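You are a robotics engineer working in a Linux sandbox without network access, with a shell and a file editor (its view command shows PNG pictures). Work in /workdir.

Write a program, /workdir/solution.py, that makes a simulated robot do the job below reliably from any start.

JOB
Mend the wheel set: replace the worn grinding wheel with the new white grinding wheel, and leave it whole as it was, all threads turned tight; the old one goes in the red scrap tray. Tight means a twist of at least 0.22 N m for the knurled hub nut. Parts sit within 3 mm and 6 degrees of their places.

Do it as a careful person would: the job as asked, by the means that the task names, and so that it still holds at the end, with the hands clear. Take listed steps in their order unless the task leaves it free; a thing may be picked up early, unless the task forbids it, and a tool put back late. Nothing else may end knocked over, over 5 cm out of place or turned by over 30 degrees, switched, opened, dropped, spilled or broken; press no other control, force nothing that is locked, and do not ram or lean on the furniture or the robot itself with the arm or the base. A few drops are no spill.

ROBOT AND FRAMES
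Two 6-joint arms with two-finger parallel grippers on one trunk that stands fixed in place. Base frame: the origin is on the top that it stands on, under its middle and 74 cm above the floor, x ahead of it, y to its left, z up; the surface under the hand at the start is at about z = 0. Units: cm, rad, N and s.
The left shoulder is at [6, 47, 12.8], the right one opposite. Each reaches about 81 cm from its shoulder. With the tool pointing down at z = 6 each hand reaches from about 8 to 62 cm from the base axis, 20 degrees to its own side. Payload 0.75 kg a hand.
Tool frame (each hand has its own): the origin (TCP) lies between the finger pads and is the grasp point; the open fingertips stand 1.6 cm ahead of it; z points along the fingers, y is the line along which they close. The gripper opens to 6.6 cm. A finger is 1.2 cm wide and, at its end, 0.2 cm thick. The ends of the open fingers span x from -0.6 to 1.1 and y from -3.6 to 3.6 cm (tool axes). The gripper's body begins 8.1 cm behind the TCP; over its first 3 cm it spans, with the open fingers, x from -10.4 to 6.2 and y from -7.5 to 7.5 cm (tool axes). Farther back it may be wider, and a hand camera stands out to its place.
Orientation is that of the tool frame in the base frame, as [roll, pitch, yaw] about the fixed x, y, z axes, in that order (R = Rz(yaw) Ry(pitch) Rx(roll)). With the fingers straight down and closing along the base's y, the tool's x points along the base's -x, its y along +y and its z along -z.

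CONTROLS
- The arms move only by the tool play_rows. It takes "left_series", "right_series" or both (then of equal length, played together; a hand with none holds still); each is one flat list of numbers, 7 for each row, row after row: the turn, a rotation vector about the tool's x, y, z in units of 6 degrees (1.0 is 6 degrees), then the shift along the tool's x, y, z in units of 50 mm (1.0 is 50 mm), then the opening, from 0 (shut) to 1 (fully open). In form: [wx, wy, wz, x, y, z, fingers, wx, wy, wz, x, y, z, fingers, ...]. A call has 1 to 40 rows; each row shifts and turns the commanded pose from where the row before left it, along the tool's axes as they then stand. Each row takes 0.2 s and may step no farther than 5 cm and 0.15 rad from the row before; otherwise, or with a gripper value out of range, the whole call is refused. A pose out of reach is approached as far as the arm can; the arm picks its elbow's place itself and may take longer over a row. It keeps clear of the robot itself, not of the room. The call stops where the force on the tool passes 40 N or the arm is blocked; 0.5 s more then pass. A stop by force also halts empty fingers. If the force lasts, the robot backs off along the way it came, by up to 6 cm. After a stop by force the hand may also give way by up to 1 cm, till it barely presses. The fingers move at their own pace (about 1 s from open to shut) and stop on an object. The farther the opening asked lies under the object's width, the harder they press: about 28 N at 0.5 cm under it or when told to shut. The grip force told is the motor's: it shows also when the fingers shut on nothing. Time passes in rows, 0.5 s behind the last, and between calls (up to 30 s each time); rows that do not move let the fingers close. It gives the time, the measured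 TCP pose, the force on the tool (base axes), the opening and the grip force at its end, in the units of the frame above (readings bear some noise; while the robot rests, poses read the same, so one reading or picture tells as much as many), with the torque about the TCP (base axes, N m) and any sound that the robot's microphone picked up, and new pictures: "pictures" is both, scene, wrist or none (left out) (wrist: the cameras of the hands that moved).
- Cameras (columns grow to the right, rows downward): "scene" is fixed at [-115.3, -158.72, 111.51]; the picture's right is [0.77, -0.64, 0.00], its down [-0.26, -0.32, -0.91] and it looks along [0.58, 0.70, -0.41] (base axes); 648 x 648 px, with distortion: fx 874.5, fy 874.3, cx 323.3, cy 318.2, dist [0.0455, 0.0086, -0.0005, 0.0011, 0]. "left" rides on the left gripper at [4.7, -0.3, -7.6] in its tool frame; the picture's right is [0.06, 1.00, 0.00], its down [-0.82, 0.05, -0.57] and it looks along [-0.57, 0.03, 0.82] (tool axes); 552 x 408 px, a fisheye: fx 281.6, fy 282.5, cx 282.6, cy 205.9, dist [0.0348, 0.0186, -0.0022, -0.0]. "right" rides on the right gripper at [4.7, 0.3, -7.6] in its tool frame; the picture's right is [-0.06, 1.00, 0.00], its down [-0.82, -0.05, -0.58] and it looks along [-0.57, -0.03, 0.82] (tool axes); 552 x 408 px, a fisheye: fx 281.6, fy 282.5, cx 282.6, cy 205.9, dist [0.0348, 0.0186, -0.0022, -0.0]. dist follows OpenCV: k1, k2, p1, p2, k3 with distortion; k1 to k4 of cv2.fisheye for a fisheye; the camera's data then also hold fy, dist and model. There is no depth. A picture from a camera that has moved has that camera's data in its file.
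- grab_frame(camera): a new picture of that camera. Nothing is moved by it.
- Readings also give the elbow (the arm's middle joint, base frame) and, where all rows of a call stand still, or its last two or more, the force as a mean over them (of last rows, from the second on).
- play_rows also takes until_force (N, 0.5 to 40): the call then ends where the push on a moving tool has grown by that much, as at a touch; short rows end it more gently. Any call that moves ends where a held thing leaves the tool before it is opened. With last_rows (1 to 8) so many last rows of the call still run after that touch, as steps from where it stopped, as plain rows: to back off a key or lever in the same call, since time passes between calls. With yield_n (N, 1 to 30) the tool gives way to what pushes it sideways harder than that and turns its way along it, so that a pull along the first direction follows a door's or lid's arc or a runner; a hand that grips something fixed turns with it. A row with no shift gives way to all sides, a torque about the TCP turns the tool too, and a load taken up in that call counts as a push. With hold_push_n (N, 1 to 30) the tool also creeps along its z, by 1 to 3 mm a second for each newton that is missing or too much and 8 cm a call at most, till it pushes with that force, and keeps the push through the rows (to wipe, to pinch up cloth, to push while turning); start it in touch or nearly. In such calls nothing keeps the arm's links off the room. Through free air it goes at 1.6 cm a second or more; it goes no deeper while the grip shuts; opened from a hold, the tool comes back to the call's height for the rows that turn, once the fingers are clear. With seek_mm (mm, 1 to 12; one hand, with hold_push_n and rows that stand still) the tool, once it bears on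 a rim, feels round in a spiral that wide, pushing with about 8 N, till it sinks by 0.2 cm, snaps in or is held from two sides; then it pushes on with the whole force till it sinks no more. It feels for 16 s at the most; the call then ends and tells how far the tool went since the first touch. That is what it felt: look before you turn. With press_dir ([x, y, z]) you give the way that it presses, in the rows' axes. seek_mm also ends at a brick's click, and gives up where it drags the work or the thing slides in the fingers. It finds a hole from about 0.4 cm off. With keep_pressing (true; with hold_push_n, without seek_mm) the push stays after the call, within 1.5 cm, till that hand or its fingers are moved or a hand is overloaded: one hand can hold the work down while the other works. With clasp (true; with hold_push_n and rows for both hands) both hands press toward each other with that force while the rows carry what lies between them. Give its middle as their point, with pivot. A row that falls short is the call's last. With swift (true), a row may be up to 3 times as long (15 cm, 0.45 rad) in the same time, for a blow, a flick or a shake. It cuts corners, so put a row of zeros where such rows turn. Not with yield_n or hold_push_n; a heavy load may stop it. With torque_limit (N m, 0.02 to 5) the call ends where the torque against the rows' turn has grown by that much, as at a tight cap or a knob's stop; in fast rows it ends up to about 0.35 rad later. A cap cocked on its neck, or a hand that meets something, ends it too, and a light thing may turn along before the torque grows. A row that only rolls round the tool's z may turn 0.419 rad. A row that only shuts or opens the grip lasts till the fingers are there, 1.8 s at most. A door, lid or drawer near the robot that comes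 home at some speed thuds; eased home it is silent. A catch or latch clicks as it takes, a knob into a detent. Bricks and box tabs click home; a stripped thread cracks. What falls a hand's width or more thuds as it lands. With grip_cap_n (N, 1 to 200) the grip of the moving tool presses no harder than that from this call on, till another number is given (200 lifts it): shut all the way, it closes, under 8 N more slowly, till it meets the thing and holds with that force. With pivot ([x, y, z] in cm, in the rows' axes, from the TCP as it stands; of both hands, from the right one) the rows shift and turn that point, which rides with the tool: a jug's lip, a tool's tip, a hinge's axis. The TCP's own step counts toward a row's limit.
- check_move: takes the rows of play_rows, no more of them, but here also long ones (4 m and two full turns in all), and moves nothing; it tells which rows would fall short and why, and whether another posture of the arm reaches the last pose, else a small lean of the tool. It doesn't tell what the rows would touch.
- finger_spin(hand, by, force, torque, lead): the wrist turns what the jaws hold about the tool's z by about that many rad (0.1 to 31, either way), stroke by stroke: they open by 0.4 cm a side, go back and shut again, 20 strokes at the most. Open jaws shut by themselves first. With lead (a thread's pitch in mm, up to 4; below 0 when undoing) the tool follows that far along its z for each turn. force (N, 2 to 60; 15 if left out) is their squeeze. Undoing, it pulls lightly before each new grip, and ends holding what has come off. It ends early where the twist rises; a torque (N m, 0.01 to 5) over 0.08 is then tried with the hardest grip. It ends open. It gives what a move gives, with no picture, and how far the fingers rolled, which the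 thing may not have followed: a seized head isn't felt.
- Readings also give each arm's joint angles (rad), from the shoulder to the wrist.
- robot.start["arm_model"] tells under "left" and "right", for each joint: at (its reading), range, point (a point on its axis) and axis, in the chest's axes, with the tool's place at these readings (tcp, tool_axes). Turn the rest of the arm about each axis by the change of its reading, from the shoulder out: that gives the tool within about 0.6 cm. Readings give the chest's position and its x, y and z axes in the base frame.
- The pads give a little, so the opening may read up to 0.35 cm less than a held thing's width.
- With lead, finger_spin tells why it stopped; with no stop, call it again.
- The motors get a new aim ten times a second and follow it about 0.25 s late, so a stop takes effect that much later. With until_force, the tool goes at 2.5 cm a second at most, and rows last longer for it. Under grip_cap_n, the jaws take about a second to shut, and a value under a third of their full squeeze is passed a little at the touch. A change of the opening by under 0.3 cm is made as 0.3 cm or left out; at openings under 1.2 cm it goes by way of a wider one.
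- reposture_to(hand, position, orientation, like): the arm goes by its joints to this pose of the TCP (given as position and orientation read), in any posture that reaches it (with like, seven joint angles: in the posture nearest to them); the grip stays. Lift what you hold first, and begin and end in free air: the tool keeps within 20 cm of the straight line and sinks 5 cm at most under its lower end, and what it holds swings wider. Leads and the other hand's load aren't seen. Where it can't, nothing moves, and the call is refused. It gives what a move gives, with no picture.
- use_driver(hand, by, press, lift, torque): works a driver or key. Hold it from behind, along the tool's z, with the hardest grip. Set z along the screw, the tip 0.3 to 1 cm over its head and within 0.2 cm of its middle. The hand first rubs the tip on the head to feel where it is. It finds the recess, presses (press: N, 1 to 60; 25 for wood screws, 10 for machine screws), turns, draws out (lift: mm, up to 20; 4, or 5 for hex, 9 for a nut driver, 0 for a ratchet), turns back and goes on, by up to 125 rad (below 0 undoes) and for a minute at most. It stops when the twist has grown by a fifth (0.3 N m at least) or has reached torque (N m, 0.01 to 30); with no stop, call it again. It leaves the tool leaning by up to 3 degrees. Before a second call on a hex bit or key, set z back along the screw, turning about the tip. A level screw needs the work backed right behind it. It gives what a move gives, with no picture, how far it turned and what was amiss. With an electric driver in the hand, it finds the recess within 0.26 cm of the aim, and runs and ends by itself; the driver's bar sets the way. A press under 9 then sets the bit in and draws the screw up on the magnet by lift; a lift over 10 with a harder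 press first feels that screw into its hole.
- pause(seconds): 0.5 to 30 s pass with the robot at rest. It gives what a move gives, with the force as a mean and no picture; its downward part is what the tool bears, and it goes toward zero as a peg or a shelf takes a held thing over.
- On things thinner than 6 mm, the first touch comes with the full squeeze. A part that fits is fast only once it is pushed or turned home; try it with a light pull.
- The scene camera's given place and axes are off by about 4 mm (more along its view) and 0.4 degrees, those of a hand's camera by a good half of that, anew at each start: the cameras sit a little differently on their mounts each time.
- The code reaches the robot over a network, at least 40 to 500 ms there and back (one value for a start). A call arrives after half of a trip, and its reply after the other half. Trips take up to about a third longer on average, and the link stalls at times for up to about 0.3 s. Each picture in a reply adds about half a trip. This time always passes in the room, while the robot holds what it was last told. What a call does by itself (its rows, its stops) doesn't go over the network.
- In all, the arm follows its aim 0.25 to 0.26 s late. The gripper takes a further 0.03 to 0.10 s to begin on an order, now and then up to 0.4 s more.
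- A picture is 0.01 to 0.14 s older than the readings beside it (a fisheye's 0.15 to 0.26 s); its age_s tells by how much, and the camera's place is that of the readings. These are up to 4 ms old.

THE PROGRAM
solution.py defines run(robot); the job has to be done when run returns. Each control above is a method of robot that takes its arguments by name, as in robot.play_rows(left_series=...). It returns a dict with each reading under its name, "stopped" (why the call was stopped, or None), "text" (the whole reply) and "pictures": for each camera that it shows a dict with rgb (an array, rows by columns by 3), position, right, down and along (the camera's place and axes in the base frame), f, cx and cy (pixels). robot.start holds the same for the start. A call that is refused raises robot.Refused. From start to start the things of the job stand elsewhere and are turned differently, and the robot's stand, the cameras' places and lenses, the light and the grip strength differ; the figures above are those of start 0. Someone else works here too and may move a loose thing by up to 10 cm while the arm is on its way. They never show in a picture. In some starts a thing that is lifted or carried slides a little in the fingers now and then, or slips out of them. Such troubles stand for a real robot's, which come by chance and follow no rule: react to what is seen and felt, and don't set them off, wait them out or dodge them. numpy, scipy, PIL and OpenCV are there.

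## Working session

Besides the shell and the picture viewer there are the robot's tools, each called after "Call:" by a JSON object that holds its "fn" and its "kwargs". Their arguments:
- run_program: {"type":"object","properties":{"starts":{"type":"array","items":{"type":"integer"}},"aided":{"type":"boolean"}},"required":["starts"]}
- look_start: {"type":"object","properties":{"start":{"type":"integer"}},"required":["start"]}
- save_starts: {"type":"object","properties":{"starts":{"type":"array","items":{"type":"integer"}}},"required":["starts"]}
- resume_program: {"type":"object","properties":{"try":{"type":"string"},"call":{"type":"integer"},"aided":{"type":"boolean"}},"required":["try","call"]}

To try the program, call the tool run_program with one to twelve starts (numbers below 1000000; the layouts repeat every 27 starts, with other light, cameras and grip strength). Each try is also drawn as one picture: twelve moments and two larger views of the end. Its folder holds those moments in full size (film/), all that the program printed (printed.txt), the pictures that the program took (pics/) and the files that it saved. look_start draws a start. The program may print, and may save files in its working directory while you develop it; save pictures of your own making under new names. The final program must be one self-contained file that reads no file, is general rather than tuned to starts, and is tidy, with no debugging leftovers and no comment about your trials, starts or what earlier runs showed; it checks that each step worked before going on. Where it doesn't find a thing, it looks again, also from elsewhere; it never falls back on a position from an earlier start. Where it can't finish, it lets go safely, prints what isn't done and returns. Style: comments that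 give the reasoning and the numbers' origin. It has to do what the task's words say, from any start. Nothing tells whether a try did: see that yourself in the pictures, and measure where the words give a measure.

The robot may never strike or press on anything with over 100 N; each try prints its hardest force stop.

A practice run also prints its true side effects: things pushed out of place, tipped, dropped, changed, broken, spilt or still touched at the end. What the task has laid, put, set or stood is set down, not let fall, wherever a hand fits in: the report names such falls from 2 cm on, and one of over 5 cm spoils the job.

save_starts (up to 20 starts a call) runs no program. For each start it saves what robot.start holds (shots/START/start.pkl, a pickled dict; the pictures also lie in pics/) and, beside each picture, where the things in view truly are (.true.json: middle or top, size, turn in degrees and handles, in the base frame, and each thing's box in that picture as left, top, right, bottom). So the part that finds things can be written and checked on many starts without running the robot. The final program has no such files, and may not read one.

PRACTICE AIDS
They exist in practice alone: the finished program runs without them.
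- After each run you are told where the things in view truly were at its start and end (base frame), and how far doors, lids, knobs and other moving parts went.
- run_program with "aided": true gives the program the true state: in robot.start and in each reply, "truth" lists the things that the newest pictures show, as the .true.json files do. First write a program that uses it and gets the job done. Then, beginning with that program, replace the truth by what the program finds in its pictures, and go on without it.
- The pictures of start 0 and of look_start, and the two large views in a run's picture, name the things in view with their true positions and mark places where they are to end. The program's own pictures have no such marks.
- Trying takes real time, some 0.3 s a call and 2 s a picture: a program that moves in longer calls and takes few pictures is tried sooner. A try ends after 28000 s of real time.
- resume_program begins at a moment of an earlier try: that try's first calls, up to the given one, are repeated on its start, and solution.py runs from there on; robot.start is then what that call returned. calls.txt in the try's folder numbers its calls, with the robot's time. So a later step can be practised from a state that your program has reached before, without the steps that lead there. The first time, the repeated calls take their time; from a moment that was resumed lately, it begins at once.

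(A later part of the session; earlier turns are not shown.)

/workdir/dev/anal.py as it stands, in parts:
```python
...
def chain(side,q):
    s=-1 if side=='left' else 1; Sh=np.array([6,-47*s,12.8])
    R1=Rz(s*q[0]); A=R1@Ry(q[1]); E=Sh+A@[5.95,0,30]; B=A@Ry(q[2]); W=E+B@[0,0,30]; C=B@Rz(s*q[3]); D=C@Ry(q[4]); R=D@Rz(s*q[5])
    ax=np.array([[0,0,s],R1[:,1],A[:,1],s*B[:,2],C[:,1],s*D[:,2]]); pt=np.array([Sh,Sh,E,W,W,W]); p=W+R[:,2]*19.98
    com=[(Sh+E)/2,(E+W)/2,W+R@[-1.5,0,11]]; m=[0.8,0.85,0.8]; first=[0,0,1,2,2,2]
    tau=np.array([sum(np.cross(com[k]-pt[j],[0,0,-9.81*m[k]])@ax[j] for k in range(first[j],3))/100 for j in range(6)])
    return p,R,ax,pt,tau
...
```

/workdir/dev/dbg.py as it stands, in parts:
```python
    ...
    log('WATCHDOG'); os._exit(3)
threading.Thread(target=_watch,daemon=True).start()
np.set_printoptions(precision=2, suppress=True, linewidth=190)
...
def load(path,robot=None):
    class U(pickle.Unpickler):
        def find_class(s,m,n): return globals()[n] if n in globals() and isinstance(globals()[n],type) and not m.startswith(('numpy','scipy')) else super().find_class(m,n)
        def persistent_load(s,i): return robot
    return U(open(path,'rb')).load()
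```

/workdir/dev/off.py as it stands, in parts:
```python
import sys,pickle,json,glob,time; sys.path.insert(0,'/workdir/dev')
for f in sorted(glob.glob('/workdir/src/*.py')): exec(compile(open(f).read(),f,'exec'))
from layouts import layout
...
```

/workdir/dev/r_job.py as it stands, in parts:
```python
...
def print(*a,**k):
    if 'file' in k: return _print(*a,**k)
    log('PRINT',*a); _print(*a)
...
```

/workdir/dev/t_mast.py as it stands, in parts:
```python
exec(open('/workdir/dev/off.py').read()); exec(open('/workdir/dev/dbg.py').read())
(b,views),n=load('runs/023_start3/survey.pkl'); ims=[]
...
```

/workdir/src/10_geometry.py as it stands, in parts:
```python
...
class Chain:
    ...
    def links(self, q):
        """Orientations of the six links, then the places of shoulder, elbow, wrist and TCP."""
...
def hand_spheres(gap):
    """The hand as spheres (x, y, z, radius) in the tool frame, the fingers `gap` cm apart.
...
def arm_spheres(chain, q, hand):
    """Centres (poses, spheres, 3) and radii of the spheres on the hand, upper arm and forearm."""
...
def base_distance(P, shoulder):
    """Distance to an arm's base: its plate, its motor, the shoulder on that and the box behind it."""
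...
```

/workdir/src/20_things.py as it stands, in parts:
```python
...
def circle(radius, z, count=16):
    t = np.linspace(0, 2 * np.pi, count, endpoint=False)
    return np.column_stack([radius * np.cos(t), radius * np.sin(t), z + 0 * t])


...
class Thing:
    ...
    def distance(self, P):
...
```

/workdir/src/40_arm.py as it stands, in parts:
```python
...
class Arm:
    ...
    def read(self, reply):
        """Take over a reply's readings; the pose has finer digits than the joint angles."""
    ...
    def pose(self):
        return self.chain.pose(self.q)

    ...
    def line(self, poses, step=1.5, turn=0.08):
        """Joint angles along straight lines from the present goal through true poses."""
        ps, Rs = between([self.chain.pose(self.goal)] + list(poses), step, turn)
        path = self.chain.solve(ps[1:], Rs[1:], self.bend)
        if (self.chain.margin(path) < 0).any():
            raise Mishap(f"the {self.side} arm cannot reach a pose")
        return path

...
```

```bash
cd /workdir; ls runs/028_start1 | tr '\n' ' '; echo; ls runs/028_start1/pics | tr '\n' ' '; for s in 6 9 19; do echo; echo ==== $s; grep -v "ease.*True\|roll \|check_move\|TRUTH\|stops so far" runs/028_start$s/log.txt | grep "wheel\|PRINT\|PICK\|play_rows\|STOP" | cut -c1-200 | head -70; done
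```

```text
calls.txt film film.png log.txt pics printed.txt rec.pkl s00.pkl s01.pkl s02.pkl s03.pkl s04.pkl s05.pkl s06.pkl s07.pkl s08.pkl s09.pkl s10.pkl solution.py v01.pkl v01_gripnut.jpg v02.pkl v02_gripnut.jpg v03.pkl v03_refindnut.jpg v04.pkl v04_gripcollar.jpg v05.pkl v05_refindcollar.jpg v06.pkl v06_gripflange.jpg v07.pkl v07_refindflange.jpg v08.pkl v08_grippinkwheel.jpg v09.pkl v09_refindrest.jpg v10.pkl v10_grippinkwheel.jpg v11.pkl v11_refindrest.jpg v12.pkl v12_refindpinkwheel.jpg v13.pkl v13_gripspacer.jpg v14.pkl v14_refindspacer.jpg v15.pkl v15_gripwornwheel.jpg v16.pkl v16_refindtray.jpg v17.pkl v17_refindwornwheel.jpg v18.pkl v18_refindwhitewheel.jpg v19.pkl v19_gripwhitewheel.jpg v20.pkl v20_refindwhitewheel.jpg v21.pkl v21_refindspacer.jpg v22.pkl v22_gripspacer.jpg v23.pkl v23_refindspacer.jpg v24.pkl v24_refindpinkwheel.jpg v25.pkl v25_grippinkwheel.jpg v26.pkl v26_grippinkwheel.jpg v27.pkl v27_refindpinkwheel.jpg v28.pkl v28_refindflange.jpg v29.pkl v29_refindflange.jpg v30.pkl v30_refindflange.jpg v31.pkl v31_refindflange.jpg v32.pkl v32_refindflange.jpg v33.pkl v33_refindflange.jpg v34.pkl v34_refindflange.jpg v35.pkl v35_gripflange.jpg v36.pkl v36_refindflange.jpg v37.pkl v37_refindcollar.jpg v38.pkl v38_refindcollar.jpg v39.pkl v39_refindcollar.jpg v40.pkl v40_refindcollar.jpg v41.pkl v41_refindcollar.jpg v42.pkl v42_refindcollar.jpg v43.pkl v43_refindcollar.jpg v44.pkl v44_refindcollar.jpg v45.pkl v45_refindcollar.jpg v46.pkl v46_refindcollar.jpg v47.pkl v47_refindcollar.jpg v48.pkl v48_refindcollar.jpg v49.pkl v49_refindcollar.jpg v50.pkl v50_refindcollar.jpg v51.pkl v51_refindcollar.jpg v52.pkl v52_refindcollar.jpg v53.pkl v53_refindcollar.jpg v54.pkl v54_refindcollar.jpg v55.pkl v55_refindcollar.jpg v56.pkl v56_refindcollar.jpg v57.pkl v57_refindcollar.jpg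 v58.pkl v58_refindcollar.jpg v59.pkl v59_refindcollar.jpg v60.pkl v60_refindcollar.jpg 
000_left.json 000_left.png 000_right.json 000_right.png 000_scene.json 000_scene.png 006_left.json 006_left.png 011_left.json 011_left.png 017_left.json 017_left.png 022_left.json 022_left.png 027_left.json 027_left.png 031_left.json 031_left.png 036_right.json 036_right.png 041_right.json 041_right.png 046_right.json 046_right.png 051_right.json 051_right.png 056_right.json 056_right.png 061_right.json 061_right.png 120_left.json 120_left.png 125_left.json 125_left.png 132_left.json 132_left.png 147_right.json 147_right.png 154_right.json 154_right.png 172_right.json 172_right.png 180_right.json 180_right.png 199_left.json 199_left.png 211_left.json 211_left.png 220_left.json 220_left.png 239_left.json 239_left.png 245_left.json 245_left.png 264_right.json 264_right.png 271_right.json 271_right.png 276_right.json 276_right.png 295_left.json 295_left.png 310_left.json 310_left.png 314_left.json 314_left.png 328_left.json 328_left.png 342_left.json 342_left.png 346_right.json 346_right.png 362_left.json 362_left.png 377_left.json 377_left.png 386_left.json 386_left.png 398_left.json 398_left.png 407_left.json 407_left.png 416_left.json 416_left.png 430_left.json 430_left.png 436_left.json 436_left.png 447_scene.json 447_scene.png 450_left.json 450_left.png 454_right.json 454_right.png 457_right.json 457_right.png 465_scene.json 465_scene.png 468_right.json 468_right.png 472_left.json 472_left.png 475_left.json 475_left.png 487_left.json 487_left.png 501_left.json 501_left.png 505_right.json 505_right.png 511_scene.json 511_scene.png 514_right.json 514_right.png 518_left.json 518_left.png 522_right.json 522_right.png 528_scene.json 528_scene.png 531_right.json 531_right.png 535_left.json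 535_left.png 539_right.json 539_right.png 545_scene.json 545_scene.png 548_right.json 548_right.png 552_left.json 552_left.png 556_right.json 556_right.png 562_scene.json 562_scene.png 565_right.json 565_right.png 569_left.json 569_left.png 573_right.json 573_right.png 579_scene.json 579_scene.png 582_right.json 582_right.png 586_left.json 586_left.png 590_right.json 590_right.png 596_scene.json 596_scene.png 599_right.json 599_right.png 604_left.json 604_left.png 608_right.json 608_right.png 614_scene.json 614_scene.png 617_right.json 617_right.png 621_left.json 621_left.png 625_right.json 625_right.png 631_scene.json 631_scene.png 634_right.json 634_right.png 638_left.json 638_left.png 
==== 6
#4 5s   search pink wheel 1 [19.83  8.54 10.7   0.  ] 0.72
#49 82s   search white wheel 12 [ 0.54 20.94  3.4   0.  ] 0.86
#163 297s   search pink wheel 1 [32.95 23.8  14.53  0.  ] 0.81
#163 297s   grip [-0.08 -0.66  5.76] [-0.15 57.29  0.78] pink wheel [32.93 23.51 14.53] err [ 0.05 -0.05 -0.04] tilt 14.1/14 true [33.1, 23.6, 15.2] slack [-0.02  0.04 -0.08]
#163 297s LOWER pink wheel [32.76 23.3   3.4 ] bearing 68 clear 2.5 [-0.08  0.23  1.91  0.96  1.72  2.49]
#170 310s   search pink wheel 1 [32.7 23.7  3.4  0. ] 0.9
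#170 310s   refind True pink wheel [32.71 23.69  3.4 ] err [ 0.   -0.02 -0.05] tilt 0.0/0 true [33.0, 23.9, 4.1]
#210 389s   search worn wheel 1 [ 18.28 -19.62  13.88   0.  ] 0.74
#210 389s   grip [ 0.01 -0.53  5.68] [-0.25 57.29  0.61] worn wheel [ 18.55 -20.    13.81] err [-0.06  0.02  0.18] tilt 28.1/28 true [19.2, -19.8, 14.2] slack [-0.01  0.02  0.07]
#210 389s LOWER worn wheel [ 19.35 -20.07   0.4 ] bearing 188 clear 2.5 [ 2.01 -0.24  2.21  2.38 -1.51  0.58]
#218 405s   search worn wheel 1 [ 16.1  -20.69   0.4    0.  ] 0.88
#218 405s   refind True worn wheel [ 16.1  -20.69   0.4 ] err [-0.11 -0.   -0.05] tilt 0.0/0 true [16.5, -20.5, 1.1]
#224 416s   search white wheel 1 [ 0.4  20.76  3.4   0.  ] 0.82
#224 416s   refind True white wheel [ 0.55 20.88  3.4 ] err [ 0.04  0.07 -0.05] tilt 0.0/0 true [0.8, 21.0, 4.1]
#225 416s PRINT Trying again, since the robot will not let its hand go to the white wheel that way.
#226 416s LOCATE white wheel [ 0.55 20.88  3.4 ] err [ 0.04  0.07 -0.05] tilt 0.0/0 true [0.8, 21.0, 4.1]
#233 426s   search white wheel 2 [-14.96  37.26   0.     0.  ] 0.41
#233 426s   search white wheel 2 [17.97  6.42  6.9   0.  ] 0.33
#233 426s   search white wheel 2 [ 13.78 -28.01   1.7    0.  ] 0.0
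#233 426s   search white wheel 2 [34.38 10.88  5.6   0.  ] 0.22
#233 426s   search white wheel 2 [36.54 19.51  4.7   0.  ] 0.36
#233 426s   search white wheel 2 None 0.0
#233 426s   search white wheel 2 None 0.0
#233 426s   search white wheel 2 [29.95  0.4   2.    0.  ] 0.12
#233 426s   search white wheel 2 [ 18.03 -30.63   0.4    0.  ] 0.0
#233 426s   search white wheel 2 [ 0.49 20.87  3.4   0.  ] 0.87
#233 426s   search white wheel 2 [16.77 37.72  3.4   0.  ] 0.17
#233 426s   search white wheel 2 [33.06 23.55  3.4   0.  ] 0.48
#233 426s   search white wheel 2 [-5.27 23.26  3.4   0.  ] 0.41
#233 426s   search white wheel 2 [ 0.52 20.9   3.4   0.  ] 0.86
#233 426s   refind True white wheel [ 0.44 20.94  3.4 ] err [-0.07  0.13 -0.05] tilt 0.0/0 true [0.8, 21.0, 4.1]
#233 426s LOCATED white wheel [ 0.44 20.94  3.4 ] err [-0.07  0.13 -0.05] tilt 0.0/0 true [0.8, 21.0, 4.1] rest
#237 436s   search white wheel 1 [ 0.56 20.69  3.4   0.  ] 0.84
#237 436s   refind True white wheel [ 0.6  20.89  3.4 ] err [ 0.09  0.08 -0.05] tilt 0.0/0 true [0.8, 21.0, 4.1]
#252 464s   search white wheel 1 [17.56  5.18 18.54  0.  ] 0.59
#252 464s PRINT Trying again, since the white wheel does not show in the fingers.
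#261 478s   search white wheel 1 [16.81  5.61 18.58  0.  ] 0.56
#261 478s PRINT Trying again, since the white wheel does not show in the fingers.
#272 497s   search white wheel 1 [17.36  5.17 18.6   0.  ] 0.56
#272 497s PRINT Trying again, since the white wheel does not show in the fingers.
#282 513s   search white wheel 1 [16.43  6.34 18.65  0.  ] 0.55
#282 513s PRINT Trying again, since the white wheel does not show in the fingers.
#291 526s   search white wheel 1 [16.45  6.04 18.73  0.  ] 0.51
#291 526s PRINT Trying again, since the white wheel does not show in the fingers.
#300 540s   search white wheel 1 [17.73  5.69 18.78  0.  ] 0.63
#300 540s   grip [-0.04  0.56  7.14] [ -0.13 -57.21   3.2 ] white wheel [17.72  5.98 18.85] err [ 0.   -0.66  0.2 ] tilt 2.7/0 true [18.0, 6.8, 19.3] slack [ 0.09 -0.05  0.07]
#300 540s LOWER white wheel [17.71  7.31  6.9 ] bearing 82 clear -10.7 [ 0.57 -0.33  2.64  1.68  1.1  -0.69]
#312 561s   search white wheel 1 None 0.0
#312 561s PRINT Trying again, since the white wheel does not show in the fingers.
#320 574s   search white wheel 1 [17.59  4.89 18.24  0.  ] 0.55
#320 574s PRINT Trying again, since the white wheel does not show in the fingers.
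#320 574s STOPPED the white wheel could not be brought to its place Traceback (most recent call last):
<run_path>.Trouble: the white wheel could not be brought to its place
#320 574s WITHDRAW [('white wheel', 'hub'), ('spacer', 'hub'), ('pink wheel', 'hub'), ('flange', 'hub'), ('collar', 'hub'), ('nut', 'hub')]
#328 588s   search white wheel 1 [ 0.36 20.86 14.46  0.  ] 0.74
#328 588s   grip [0.04 0.62 6.47] [  0.02 -57.29   0.68] white wheel [-0.03 20.91 14.28] err [0.01 0.06 0.01] tilt 14.3/14 true [0.1, 21.0, 14.9] slack [-0.04  0.04 -0.07]
#328 588s LOWER white wheel [ 0.53 20.85  3.4 ] bearing 15 clear 2.1 [ 0.7  -0.01  2.25  0.85  1.76 -0.8 ]
#335 602s   search white wheel 1 [ 0.75 21.07  3.4   0.  ] 0.88
#335 602s   refind True white wheel [ 0.69 21.21  3.4 ] err [-0.02  0.   -0.05] tilt 0.0/0 true [1.0, 21.4, 4.1]
#338 608s END [('white wheel', 'hub'), ('spacer', 'hub'), ('pink wheel', 'hub'), ('flange', 'hub'), ('collar', 'hub'), ('nut', 'hub')] cpu 96.1542013 wall 670.4839656352997

==== 9
#5 7s   search pink wheel 1 [18.5   5.44 10.7   0.  ] 0.69
#52 92s   search white wheel 12 [ 2.54 17.9   3.4   0.  ] 0.85
#170 320s   search pink wheel 1 [20.07 33.79 14.4   0.  ] 0.89
#170 320s   grip [0.03 0.62 5.71] [ -0.55 -57.29   0.45] pink wheel [20.14 33.83 14.45] err [ 0.18 -0.04 -0.02] tilt 14.4/15 true [19.2, 33.8, 15.1] slack [ 0.02 -0.05 -0.02]
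#170 320s LOWER pink wheel [19.74 33.35  3.4 ] bearing 45 clear 1.1 [-0.19  0.16  2.01  0.57  2.08 -1.06]
#177 334s   search pink wheel 1 [19.96 33.47  3.4   0.  ] 0.89
#177 334s   refind True pink wheel [19.94 33.53  3.4 ] err [ 0.08 -0.12 -0.05] tilt 0.0/0 true [19.2, 33.7, 4.1]
#216 403s   search worn wheel 1 [ 21.26 -19.7   13.39   0.  ] 0.8
#216 403s   grip [-0.04 -0.68  6.03] [ 3.22 57.21  0.1 ] worn wheel [ 21.18 -19.94  13.5 ] err [-0.01 -0.09  0.07] tilt 27.6/27 true [20.5, -19.5, 14.0] slack [-0.05 -0.08  0.03]
#216 403s LOWER worn wheel [ 21.3  -19.25   0.4 ] bearing 270 clear 2.5 [ 0.19 -0.65  2.53  0.84  1.26 -0.01]
#223 418s   search worn wheel 1 [ 21.43 -20.06   0.4    0.  ] 0.88
#223 418s   refind True worn wheel [ 21.43 -20.06   0.4 ] err [ 0.07 -0.01 -0.05] tilt 0.0/0 true [20.7, -20.0, 1.1]
#227 425s   search white wheel 1 [ 2.67 17.71  3.4   0.  ] 0.8
#227 425s   refind True white wheel [ 2.88 17.73  3.4 ] err [ 0.12 -0.02 -0.05] tilt 0.0/0 true [2.1, 17.8, 4.1]
#242 454s   search white wheel 1 [18.5   0.46 18.5   0.  ] 0.61
#242 454s   grip [-0.27  0.49  7.02] [ -1.22 -57.15   3.95] white wheel [18.56  1.16 18.65] err [-0.   -0.73  0.2 ] tilt 3.9/0 true [17.9, 1.9, 19.1] slack [ 0.   -0.02 -0.04]
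#242 454s LOWER white wheel [18.65  2.45  6.9 ] bearing 68 clear 1.9 [ 0.61  0.03  2.26  1.52  1.34 -0.73]
#259 491s   search white wheel 1 [19.75  0.65 18.5   0.  ] 0.51
#259 491s PRINT Trying again, since the white wheel does not show in the fingers.
#268 506s   search white wheel 1 [18.51  0.04 18.43  0.  ] 0.53
#268 506s PRINT Trying again, since the white wheel does not show in the fingers.
#278 526s   search white wheel 1 [21.34 -0.07 18.3   0.  ] 0.49
#278 526s PRINT Trying again, since the white wheel does not show in the fingers.
#286 543s   search white wheel 1 [18.47  0.8  18.67  0.  ] 0.63
#286 543s   grip [-0.16  0.7   6.6 ] [ -0.63 -57.28   1.1 ] white wheel [18.75  1.57 18.54] err [-0.1   0.01  0.09] tilt 0.5/1 true [18.2, 1.6, 19.1] slack [ 0.01 -0.02 -0.02]
#286 543s LOWER white wheel [18.65  2.45  6.9 ] bearing 68 clear -0.6 [ 0.61  0.03  2.26  1.52  1.34 -0.73]
#299 572s   search white wheel 1 [18.68  2.57  6.9   0.  ] 0.82
#299 572s   refind True white wheel [18.7   2.53  6.9 ] err [ 0.05 -0.02 -0.05] tilt 0.0/0 true [18.0, 2.6, 7.6]
#331 630s   search pink wheel 1 [19.87 33.47  3.4   0.  ] 0.89
#331 630s   refind True pink wheel [20.03 33.7   3.4 ] err [ 0.18  0.05 -0.05] tilt 0.0/0 true [19.2, 33.7, 4.1]
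#346 660s   search pink wheel 1 [17.14  1.05 18.55  0.  ] 0.59
#346 660s PRINT Trying again, since the pink wheel does not show in the fingers.
#354 675s   search pink wheel 1 [17.92  0.02 18.28  0.  ] 0.54
#354 675s PRINT Trying again, since the pink wheel does not show in the fingers.
#364 695s   search pink wheel 1 [17.94  0.83 18.71  0.  ] 0.65
#364 695s   grip [0.01 0.55 6.48] [  0.14 -57.29   0.8 ] pink wheel [18.28  1.69 18.79] err [0.02 0.15 0.14] tilt 0.4/0 true [17.6, 1.6, 19.3] slack [0.06 0.08 0.03]
#364 695s LOWER pink wheel [18.65  2.45 10.7 ] bearing 45 clear 0.5 [ 0.61  0.36  1.78  1.27  1.67 -0.62]
#376 720s   search pink wheel 1 [18.59  2.57 10.7   0.  ] 0.89
#376 720s   refind True pink wheel [18.62  2.5  10.7 ] err [ 0.07  0.05 -0.05] tilt 0.0/0 true [17.9, 2.5, 11.4]
#417 789s PRINT Trying again, since the fingers did not get round the collar.
#435 817s    play_rows stopped in row 5 (right hand): the held thing left the tool; the commanded pose is now the measured one []
#437 820s PRINT Trying again, since the collar is not in the fingers.
#481 891s PRINT Trying again, since the fingers did not get round the nut.
#498 916s PRINT Trying again, since the fingers did not get round the nut.
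#515 941s PRINT Trying again, since the fingers did not get round the nut.
#532 966s PRINT Trying again, since the fingers did not get round the nut.
#549 991s PRINT Trying again, since the fingers did not get round the nut.
#566 1016s PRINT Trying again, since the fingers did not get round the nut.
#583 1041s PRINT Trying again, since the fingers did not get round the nut.
#599 1065s PRINT Trying again, since the fingers did not get round the nut.
#607 1073s STOPPED the nut could not be brought to its place Traceback (most recent call last):

==== 19
#4 6s   search pink wheel 1 [11.5   3.56 10.7   0.  ] 0.79
#51 99s   search white wheel 12 [ 15.85 -15.53   3.4    0.  ] 0.87
#156 333s PRINT Trying again, since the robot will not let its hand carry the pink wheel that way.
#162 345s   search pink wheel 1 [ 11.56 -28.52  14.48   0.  ] 0.87
#162 345s   grip [-0.09  0.69  5.65] [  0.05 -57.29   0.97] pink wheel [ 11.49 -28.57  14.47] err [-0.15 -0.02  0.  ] tilt 14.8/15 true [11.2, -28.6, 15.1] slack [ 0.03 -0.05  0.06]
#162 345s LOWER pink wheel [ 11.17 -28.44   3.4 ] bearing 352 clear 1.3 [0.41 0.21 1.94 0.57 2.06 2.1 ]
#169 360s   search pink wheel 1 [ 11.29 -28.32   3.4    0.  ] 0.8
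#169 360s   refind True pink wheel [ 11.36 -28.77   3.4 ] err [-0.12 -0.14 -0.35] tilt 0.0/8 true [11.2, -28.7, 4.4]
#208 439s   search worn wheel 1 [ 9.63 23.87 13.58  0.  ] 0.93
#208 439s   grip [-0.21 -0.74  5.81] [-0.4  57.29  0.54] worn wheel [ 9.45 23.71 13.49] err [-0.    0.1   0.06] tilt 28.4/29 true [8.9, 23.4, 14.0] slack [-0.05  0.08  0.14]
#208 439s LOWER worn wheel [ 8.66 23.24  0.4 ] bearing 30 clear 2.5 [ 0.42 -0.21  2.19  0.65  1.73  2.42]
#215 456s   search worn wheel 1 [ 9.53 23.55  0.4   0.  ] 0.93
#215 456s   refind True worn wheel [ 9.53 23.55  0.4 ] err [ 0.16 -0.12 -0.05] tilt 0.0/0 true [9.1, 23.6, 1.1]
#219 465s   search white wheel 1 [ 15.59 -15.25   3.4    0.  ] 0.77
#219 465s   refind True white wheel [ 15.98 -15.62   3.4 ] err [-0.   -0.09 -0.05] tilt 0.0/0 true [15.7, -15.6, 4.1]
#235 499s   search white wheel 1 [12.87  4.65 18.39  0.  ] 0.57
#235 499s PRINT Trying again, since the white wheel does not show in the fingers.
#244 517s   search white wheel 1 [10.58  3.3  18.56  0.  ] 0.64
#244 517s   grip [-0.21  0.6   6.56] [ -0.61 -57.29   0.66] white wheel [11.66  2.87 18.59] err [-0.03 -0.1   0.04] tilt 0.6/1 true [11.4, 2.9, 19.2] slack [ 0.01 -0.08 -0.02]
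#244 517s LOWER white wheel [12.28  2.57  6.9 ] bearing 330 clear 1.0 [0.82 0.52 1.5  1.3  1.68 2.67]
#256 547s   search white wheel 1 [12.22  2.5   6.9   0.  ] 0.88
#256 547s   refind True white wheel [12.27  2.58  6.9 ] err [-0.01  0.02 -0.05] tilt 0.0/0 true [12.0, 2.5, 7.6]
#258 558s PRINT Trying again, since the left arm was stopped: stopped (left hand): the force on the tool passed its limit at 40 N (the readings are from after the stop); the commanded pose is now the 
#303 651s   search pink wheel 1 [ 10.42 -28.65   3.4    0.  ] 0.73
#303 651s   refind True pink wheel [ 10.35 -28.96   3.4 ] err [-0.53  0.17 -0.45] tilt 0.0/14 true [10.6, -29.2, 4.5]
#306 656s   search pink wheel 1 [ 10.29 -28.83   3.4    0.  ] 0.76
#306 656s   refind True pink wheel [ 10.39 -29.01   3.4 ] err [-0.49  0.12 -0.45] tilt 0.0/14 true [10.6, -29.2, 4.5]
#323 691s   search pink wheel 1 None 0.0
#323 691s PRINT Trying again, since the pink wheel does not show in the fingers.
#332 710s   search pink wheel 1 None 0.0
#332 710s PRINT Trying again, since the pink wheel does not show in the fingers.
#342 735s   search pink wheel 1 None 0.0
#342 735s PRINT Trying again, since the pink wheel does not show in the fingers.
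#352 757s   search pink wheel 1 None 0.0
#352 757s PRINT Trying again, since the pink wheel does not show in the fingers.
#360 775s   search pink wheel 1 None 0.0
#360 775s PRINT Trying again, since the pink wheel does not show in the fingers.
#367 790s   search pink wheel 1 None 0.0
#367 790s PRINT Trying again, since the pink wheel does not show in the fingers.
#375 808s   search pink wheel 1 None 0.0
#375 808s PRINT Trying again, since the pink wheel does not show in the fingers.
#375 808s STOPPED the pink wheel could not be brought to its place Traceback (most recent call last):
<run_path>.Trouble: the pink wheel could not be brought to its place
#375 808s WITHDRAW [('pink wheel', 'hub'), ('flange', 'hub'), ('collar', 'hub'), ('nut', 'hub')]
#385 831s   search pink wheel 1 [ 10.66 -28.32  14.31   0.  ] 0.94
#385 831s   grip [-0.57 -0.76  5.92] [ 0.36 57.29  0.94] pink wheel [ 10.76 -28.46  14.18] err [-0.15  0.05  0.01] tilt 14.3/15 true [10.5, -28.5, 14.8] slack [ 0.08 -0.03 -0.1 ]
#408 874s END [('pink wheel', 'hub'), ('flange', 'hub'), ('collar', 'hub'), ('nut', 'hub')] cpu 100.931291283 wall 882.6196067333221
```

```bash
cd /workdir; awk -F'[# ]' '($2>=150 && $2<=175) || ($2>=254 && $2<=326)' runs/028_start19/log.txt | grep -v "stops so far: ., the hardest at 40 N'\]$" | cut -c1-250; sed -n 255,262p runs/028_start19/calls.txt | cut -c1-300; grep -n "check_move" runs/028_start*/log.txt | grep -v "every row" | cut -c1-500
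```

```text
#150 322s   ease right True z 11.24 lag [ 0.03 -0.01 -0.2 ] gap 2.8 
#151 324s   ease right True z 11.31 lag [ 0.06  0.01 -0.09] gap 2.8 
#153 328s   ease right True z 12.42 lag [0.05 0.08 0.12] gap 1.27 true [ 0.   0.  12.5] tilt 1
#154 330s   ease right True z 14.89 lag [0.04 0.08 0.24] gap 1.27 true [ 0.   0.  14.9] tilt 1
#155 333s   ease right True z 19.31 lag [0.07 0.07 0.35] gap 1.27 true [ 0.   0.1 19.4] tilt 1
#156 333s    check_move  ["right hand would fall short: row 13 (row 13: the arm would meet the robot's body; short by 0.4 cm and 0.0 rad; another posture of the arm reaches the last pose)"]
#156 333s PRINT Trying again, since the robot will not let its hand carry the pink wheel that way.
#157 333s    check_move  ['every row is in reach']
#162 345s   search pink wheel 1 [ 11.56 -28.52  14.48   0.  ] 0.87
#162 345s   grip [-0.09  0.69  5.65] [  0.05 -57.29   0.97] pink wheel [ 11.49 -28.57  14.47] err [-0.15 -0.02  0.  ] tilt 14.8/15 true [11.2, -28.6, 15.1] slack [ 0.03 -0.05  0.06]
#162 345s   search rest 1 [ 10.84 -29.71  -0.     0.  ] 0.82
#162 345s   refind True rest [ 11.17 -28.44  -0.  ] err [-0.11 -0.01 -0.  ] tilt 0.0/0 true [11.0, -28.5, 2.3]
#162 345s LOWER pink wheel [ 11.17 -28.44   3.4 ] bearing 352 clear 1.3 [0.41 0.21 1.94 0.57 2.06 2.1 ]
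#164 349s       TRUTH white grinding wheel [ 15.7 -15.6   4.1] -> [ 15.6 -15.7   4.5] 9
#164 349s       TRUTH pink grinding wheel [ 11.1 -28.5   6.1] -> [ 11.  -28.6   4.8] 14
#164 351s   ease right True z 6.14 lag [-0.16 -0.07  0.09] gap 1.27 true [ -1.  -31.1   4.8] tilt 14
#165 351s       TRUTH white grinding wheel [ 15.6 -15.7   4.5] -> [ 15.7 -15.6   4.1] 0
#165 351s       TRUTH pink grinding wheel [ 11.  -28.6   4.8] -> [ 11.2 -28.7   4.4] 8
#169 360s   search pink wheel 1 [ 11.29 -28.32   3.4    0.  ] 0.8
#169 360s   refind True pink wheel [ 11.36 -28.77   3.4 ] err [-0.12 -0.14 -0.35] tilt 0.0/8 true [11.2, -28.7, 4.4]
#169 360s saved s04
#169 360s PICK spacer left bearing 180 roll 0 clear 2.5 [ 1.43  0.31  1.21 -0.    1.64  1.43]
#173 368s    check_move  ['every row is in reach']
#175 372s   ease left True z 12.19 lag [-0.04  0.05 -0.01] gap 6.6 
#256 547s   search white wheel 1 [12.22  2.5   6.9   0.  ] 0.88
#256 547s   refind True white wheel [12.27  2.58  6.9 ] err [-0.01  0.02 -0.05] tilt 0.0/0 true [12.0, 2.5, 7.6]
#256 547s saved s07
#256 547s PICK spacer left bearing 195 roll 0 clear 2.3 [ 2.32 -0.32  2.38 -0.    1.11  2.59]
#258 558s PRINT Trying again, since the left arm was stopped: stopped (left hand): the force on the tool passed its limit at 40 N (the readings are from after the stop); the commanded pose is now the measured one.
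#259 558s LOCATE spacer [-9.72 30.49  0.  ] err [ 0.1   0.12 -0.05] tilt 0.0/0 true [-10.1, 30.3, 1.3]
#269 578s   search spacer 2 [-9.78 30.57  0.    0.  ] 0.91
#269 578s   search spacer 2 [12.93  2.71  8.2   0.  ] 0.16
#269 578s   search spacer 2 [13.26 22.98  1.7   0.  ] 0.19
#269 578s   search spacer 2 [  7.85 -36.11   4.7    0.  ] 0.0
#269 578s   search spacer 2 [-11.04 -22.96   1.6    0.  ] 0.0
#269 578s   search spacer 2 [ -1.29 -24.96   1.5    0.  ] 0.0
#269 578s   search spacer 2 [-5.34 14.89  2.    0.  ] 0.21
#269 578s   search spacer 2 [13.8  23.39  0.4   0.  ] 0.19
#269 578s   search spacer 2 [18.77  6.2   8.2   0.  ] 0.2
#269 578s   search spacer 2 [ 14.42 -16.84   3.4    0.  ] 0.0
#269 578s   search spacer 2 [ -4.22 -14.8    3.4    0.  ] 0.0
#269 578s   search spacer 2 [  9.78 -29.84   3.4    0.  ] 0.0
#269 578s   search spacer 2 [-9.7  30.66  0.    0.  ] 0.91
#269 578s   refind True spacer [-9.75 30.57 -0.  ] err [ 0.07  0.2  -0.05] tilt 0.0/0 true [-10.1, 30.3, 1.3]
#269 578s LOCATED spacer [-9.75 30.57 -0.  ] err [ 0.07  0.2  -0.05] tilt 0.0/0 true [-10.1, 30.3, 1.3] None
#269 578s PICK spacer left bearing 0 roll 0 clear 1.5 [ 2.33 -0.32  2.38 -0.    1.11 -0.81]
#275 593s   search spacer 1 [-9.52 30.73 -0.    0.  ] 0.94
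#275 593s   refind True spacer [-9.67 30.48  0.  ] err [ 0.15  0.12 -0.05] tilt 0.0/0 true [-10.1, 30.3, 1.3]
#276 593s    check_move  ['every row is in reach']
#278 598s   ease left True z 3.80 lag [ 0.05 -0.01  0.  ] gap 6.56 
#279 600s   ease left True z 2.56 lag [ 0.03 -0.05 -0.04] gap 6.56 
#281 602s       TRUTH green wheel spacer [-10.1  30.3   1.3] -> [-10.1  30.4   2.3] 1
#281 603s   ease left True z 3.57 lag [ 0.07  0.04 -0.18] gap 5.65 true [-22.1  27.9   2.3] tilt 1
#282 603s       TRUTH green wheel spacer [-10.1  30.4   2.3] -> [-10.1  30.4   4.7] 1
#282 606s   ease left True z 5.96 lag [ 0.07  0.   -0.09] gap 5.65 true [-22.1  27.9   4.7] tilt 1
#283 608s   ease left True z 8.98 lag [ 0.02 -0.04 -0.12] gap 5.65 true [-22.1  27.8   7.7] tilt 1
#284 608s    check_move  ['every row is in reach']
#287 615s   grip [-0.1  -0.01  2.41] [ -0.    0.  -57.3] spacer [12.41  2.61 18.42] err [-0.07 -0.06  0.07] tilt 0.3/0 true [12.2, 2.6, 19.6] slack [-0.07  0.02 -0.03]
#287 615s LOWER spacer [12.28  2.57  8.2 ] bearing 0 clear 2.5 [ 1.43  0.31  1.21 -0.    1.64 -1.71]
#292 628s   wriggle 0.3 True z 18.48 lag [-0.13 -0.04  0.12] gap 5.65 true [-0.1  0.  17.3] tilt 0
#294 634s   wriggle 0.3 True z 16.27 lag [-0.05  0.   -0.04] gap 5.65 true [ 0.   0.  15.1] tilt 0
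#295 638s   ease left True z 10.90 lag [-0.04 -0.02  0.22] gap 5.65 true [0.  0.  9.7] tilt 0
#299 643s   search spacer 1 [12.45  2.68  8.2   0.  ] 0.74
#299 643s   refind True spacer [12.19  2.54  8.2 ] err [-0.09 -0.03 -0.05] tilt 0.0/0 true [12.0, 2.5, 9.5]
#299 643s saved s08
#299 643s PICK pink wheel right bearing 322 roll 180 clear 2.5 [ 0.02 -0.04  2.27  0.66  1.93 -1.01]
#303 651s   search pink wheel 1 [ 10.42 -28.65   3.4    0.  ] 0.73
#303 651s   refind True pink wheel [ 10.35 -28.96   3.4 ] err [-0.53  0.17 -0.45] tilt 0.0/14 true [10.6, -29.2, 4.5]
#303 651s PICK pink wheel right bearing 330 roll 180 clear 2.5 [ 0.12 -0.    2.23  0.64  1.95 -1.02]
#306 656s   search pink wheel 1 [ 10.29 -28.83   3.4    0.  ] 0.76
#306 656s   refind True pink wheel [ 10.39 -29.01   3.4 ] err [-0.49  0.12 -0.45] tilt 0.0/14 true [10.6, -29.2, 4.5]
#307 656s    check_move  ['every row is in reach']
#309 662s   ease right True z 6.13 lag [ 0.15  0.04 -0.  ] gap 6.6 
#310 664s   ease right True z 6.23 lag [0.18 0.03 0.09] gap 6.6 
#313 667s       TRUTH pink grinding wheel [ 10.6 -29.2   4.5] -> [ 10.5 -28.6   4.6] 14
#315 673s   ease right True z 7.29 lag [-0.04  0.09 -0.03] gap 1.27 true [ -1.4 -31.    5.8] tilt 15
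#316 675s   ease right True z 9.68 lag [-0.17  0.07 -0.  ] gap 1.27 true [ -1.6 -31.    8.3] tilt 14
#317 679s   ease right True z 16.31 lag [-0.05  0.13 -0.08] gap 1.27 true [ -1.5 -30.9  14.9] tilt 14
#318 679s    check_move  ['every row is in reach']
#323 691s   search pink wheel 1 None 0.0
#323 691s PRINT Trying again, since the pink wheel does not show in the fingers.
#325 694s    check_move  ['every row is in reach']
255 546.8 s play_rows
256 547.2 s grab_frame
257 551.1 s reposture_to
258 558.0 s reposture_to
259 558.4 s grab_frame
260 561.9 s reposture_to
261 563.2 s play_rows
262 563.7 s grab_frame
runs/028_start19/log.txt:78:#156 333s    check_move  ["right hand would fall short: row 13 (row 13: the arm would meet the robot's body; short by 0.4 cm and 0.0 rad; another posture of the arm reaches the last pose)"]
runs/028_start6/log.txt:135:#225 416s    check_move  ["left hand would fall short: row 10, 11, 12 (row 10: the arm would meet the robot's body; short by 0.5 cm and 0.0 rad; another posture of the arm reaches the last pose)"]
```

View /workdir/runs/028_start19/film.png

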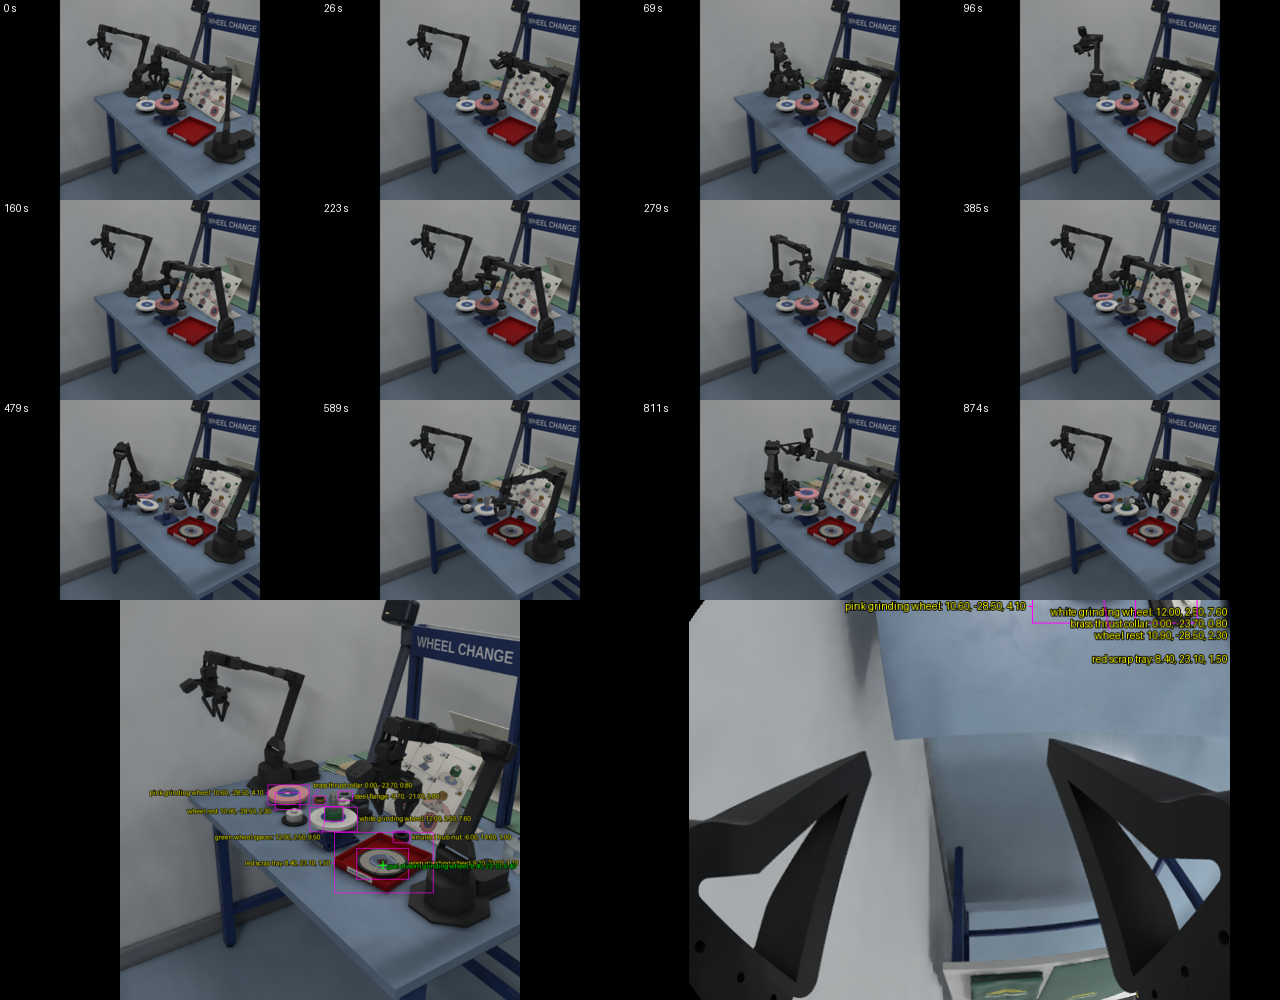

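```bash
cd /workdir; export OMP_NUM_THREADS=1 OPENBLAS_NUM_THREADS=1; grep -n "stops so far: 2" runs/028_start19/log.txt | head -2 | cut -c1-300; ls runs/028_start19/pics | grep scene.png; cat > dev/ld.py <<'E'
import sys,glob,pickle
src=''.join(open(f).read() for f in sorted(glob.glob('/workdir/src/*.py')))
exec(compile(src,'src','exec'))
_d=open('/workdir/dev/dbg.py').read().replace("threading.Thread(target=_watch,daemon=True).start()","")
exec(_d)
def log(*a): print(*a)
def recs(run):
    return pickle.load(open(f'/workdir/runs/{run}/rec.pkl','rb'))
E
python3 - <<'E'
exec(open('dev/ld.py').read())
(job,shift),n=load('runs/028_start19/s07.pkl')
R=recs('028_start19')
for r in R:
    if 250<=r['n']<=262: print(r['n'],r['side'],r['t'],r['q'],r['goal'],r['F'],r['M'],r['call'][0],str(r['stopped'])[:40])
arm=job.arms[0]
r=[r for r in R if r['n']==258][0]
q=r['q']; print(arm.chain.pose(q), [a.round(1) for a in arm.chain.links(q)[1:]])
P,rad=arm_spheres(arm.chain,q,hand_spheres(6.6))
for t in job.room.things: print(t.name,t.p,(t.distance(P)-rad).min(), (t.distance(P)-rad).argmin())
print([ (base_distance(P[:,:37],a.chain.shoulder)-rad[:37]).min() for a in job.arms])
E
```

```text
383:#402 857s    play_rows stopped in row 3 (right hand): the force on the tool passed its limit at 40 N (the readings are from after the stop); the commanded pose is now the measured one ['stops so far: 2, the hardest at 40 N']
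386:#403 860s    play_rows  ['stops so far: 2, the hardest at 40 N']
000_scene.png
299_scene.png
250 right 533.5 [0.91 0.66 1.58 1.47 1.68 2.49] [0.9  0.66 1.58 1.47 1.67 2.49] [5.9, 6.4, -6.4] [-0.12, -0.17, 0.24] play_rows None
251 right 537.1 [0.91 0.76 1.58 1.46 1.66 2.38] [0.9  0.76 1.58 1.46 1.67 2.39] [-6.2, -7.4, -0.7] [-0.06, -0.06, 0.13] play_rows None
252 right 539.9 [0.91 0.77 1.58 1.46 1.67 2.38] [0.9  0.76 1.58 1.46 1.67 2.39] [0.3, 0.7, -2.7] [0.11, 0.07, 0.0] play_rows None
253 right 543.0 [0.81 0.78 1.54 1.39 1.73 2.4 ] [0.81 0.79 1.53 1.4  1.74 2.4 ] [-8.1, -7.2, 3.7] [-0.06, -0.14, -0.25] play_rows None
254 right 545.4 [0.81 0.54 1.48 1.29 1.7  2.68] [0.81 0.54 1.48 1.3  1.7  2.68] [-0.8, -0.7, -5.7] [0.07, 0.11, 0.16] play_rows None
255 left 546.8 [ 2.31 -0.37  1.89  2.17 -1.57  2.39] [ 2.31 -0.37  1.89  2.17 -1.57  2.39] [-0.6, -1.5, -0.4] [0.07, 0.05, 0.01] play_rows None
257 right 551.1 [ 0.   -0.41  1.67 -0.    1.88  0.  ] [ 0.   -0.41  1.67  0.    1.88  0.  ] [7.3, 0.4, 4.8] [0.04, -0.23, 0.01] reposture_to None
258 left 558.0 [ 2.67 -0.03  1.68  1.27 -0.69  2.61] [ 2.75  0.03  1.67  1.21 -0.59  2.73] [-0.4, 0.0, -0.6] [0.0, 0.02, 0.0] reposture_to stopped (left hand): the force on the to
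260 left 561.9 [ 2.75 -0.39  1.92  2.85 -1.58  0.61] [ 2.74 -0.39  1.92  2.86 -1.58  0.61] [-6.9, -3.4, 4.0] [-0.14, 0.14, -0.03] reposture_to None
261 left 563.2 [ 2.75 -0.39  1.92  2.86 -1.58  0.61] [ 2.74 -0.39  1.92  2.86 -1.58  0.61] [-0.2, 1.1, -2.3] [0.0, -0.12, 0.07] play_rows None
(array([-33.45,  13.15,  43.11]), array([[ 0.66, -0.63, -0.4 ],
       [-0.19,  0.37, -0.91],
       [ 0.72,  0.68,  0.13]])) [array([ 5.9, 47. , 12.9]), array([ 1.3, 44.8, 43. ]), array([-25.4,  31.3,  40.6]), array([-33.5,  13.1,  43.1])]
mast foot [0. 0. 0.] 37.488388474414606 16
mast [0. 0. 7.] 17.86526947378304 4
hub [12.28  2.57  0.  ] 38.993905147019795 37
worn wheel [ 9.53 23.55  0.4 ] 20.21340039608249 37
spacer [-9.72 30.49  0.  ] 22.36810374967111 37
pink wheel [ 11.36 -28.77   3.4 ] 60.93855573515834 24
flange [ -9.65 -21.57  -0.  ] 52.347888266383634 3
collar [  0.1  -23.57  -0.  ] 58.25954874664998 3
nut [-5.58 14.72 -0.  ] 32.635824047797556 37
leaflet [-14.13   3.45  -0.  ] 6.560277771354128 36
tray [ 8.66 23.24 -0.  ] 17.598371885518777 37
white wheel [12.28  2.57  6.9 ] 35.48920556611307 37
rest [ 15.81 -15.45  -0.  ] 58.10054232144864 37
rest [ -2.82 -13.41  -0.  ] 48.905388945162464 16
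rest [ 11.17 -28.44  -0.  ] 65.27292342921787 24
[np.float64(35.34573397254319), np.float64(64.70984093471627)]
```

```bash
cd /workdir; python3 - <<'E'
import cv2,json,numpy as np
ims=[]
for s,hub,sg in ((19,(12,2.5),-1),(6,(18,7.5),1)):
    d=f'runs/028_start{s}/pics/000_scene'
    im=cv2.imread(d+'.png'); c=json.load(open(d+'.json')); 
    c=c.get('camera',c)
    R=np.array([c['right'],c['down'],c['along']]); p=np.array(c['position'])
    def pr(P):
        X=(np.array(P,float)-p)@R.T
        uv,_=cv2.projectPoints(X.reshape(-1,3),np.zeros(3),np.zeros(3),np.array([[c['f'],0,c['cx']],[0,c['fy'],c['cy']],[0,0,1]]),np.array(c['dist']))
        return uv.reshape(-1,2)
    k=1.5; im=cv2.resize(im,None,fx=k,fy=k)
    for dx,col in ((40,(0,0,255)),(45,(0,255,0)),(50,(0,255,255))):
        for z in (0,):
            uv=pr([(hub[0]+sg*dx,y,z) for y in (-70,70)])*k
            cv2.line(im,tuple(uv[0].astype(int)),tuple(uv[1].astype(int)),col,1)
    for y in (-60,-30,0,30,60):
        uv=pr([(hub[0]+sg*47,y,z) for z in (0,20,40,60)])*k
        for u in uv: cv2.circle(im,tuple(u.astype(int)),3,(255,0,255),-1)
        cv2.putText(im,str(y),tuple(uv[0].astype(int)),0,0.5,(255,255,255))
    ims.append(im); print(p)
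cv2.imwrite('/tmp/m.png',np.hstack(ims))
E
```

```text
[ 98.99 127.01  84.86]
[-20.33  15.06 113.17]
```

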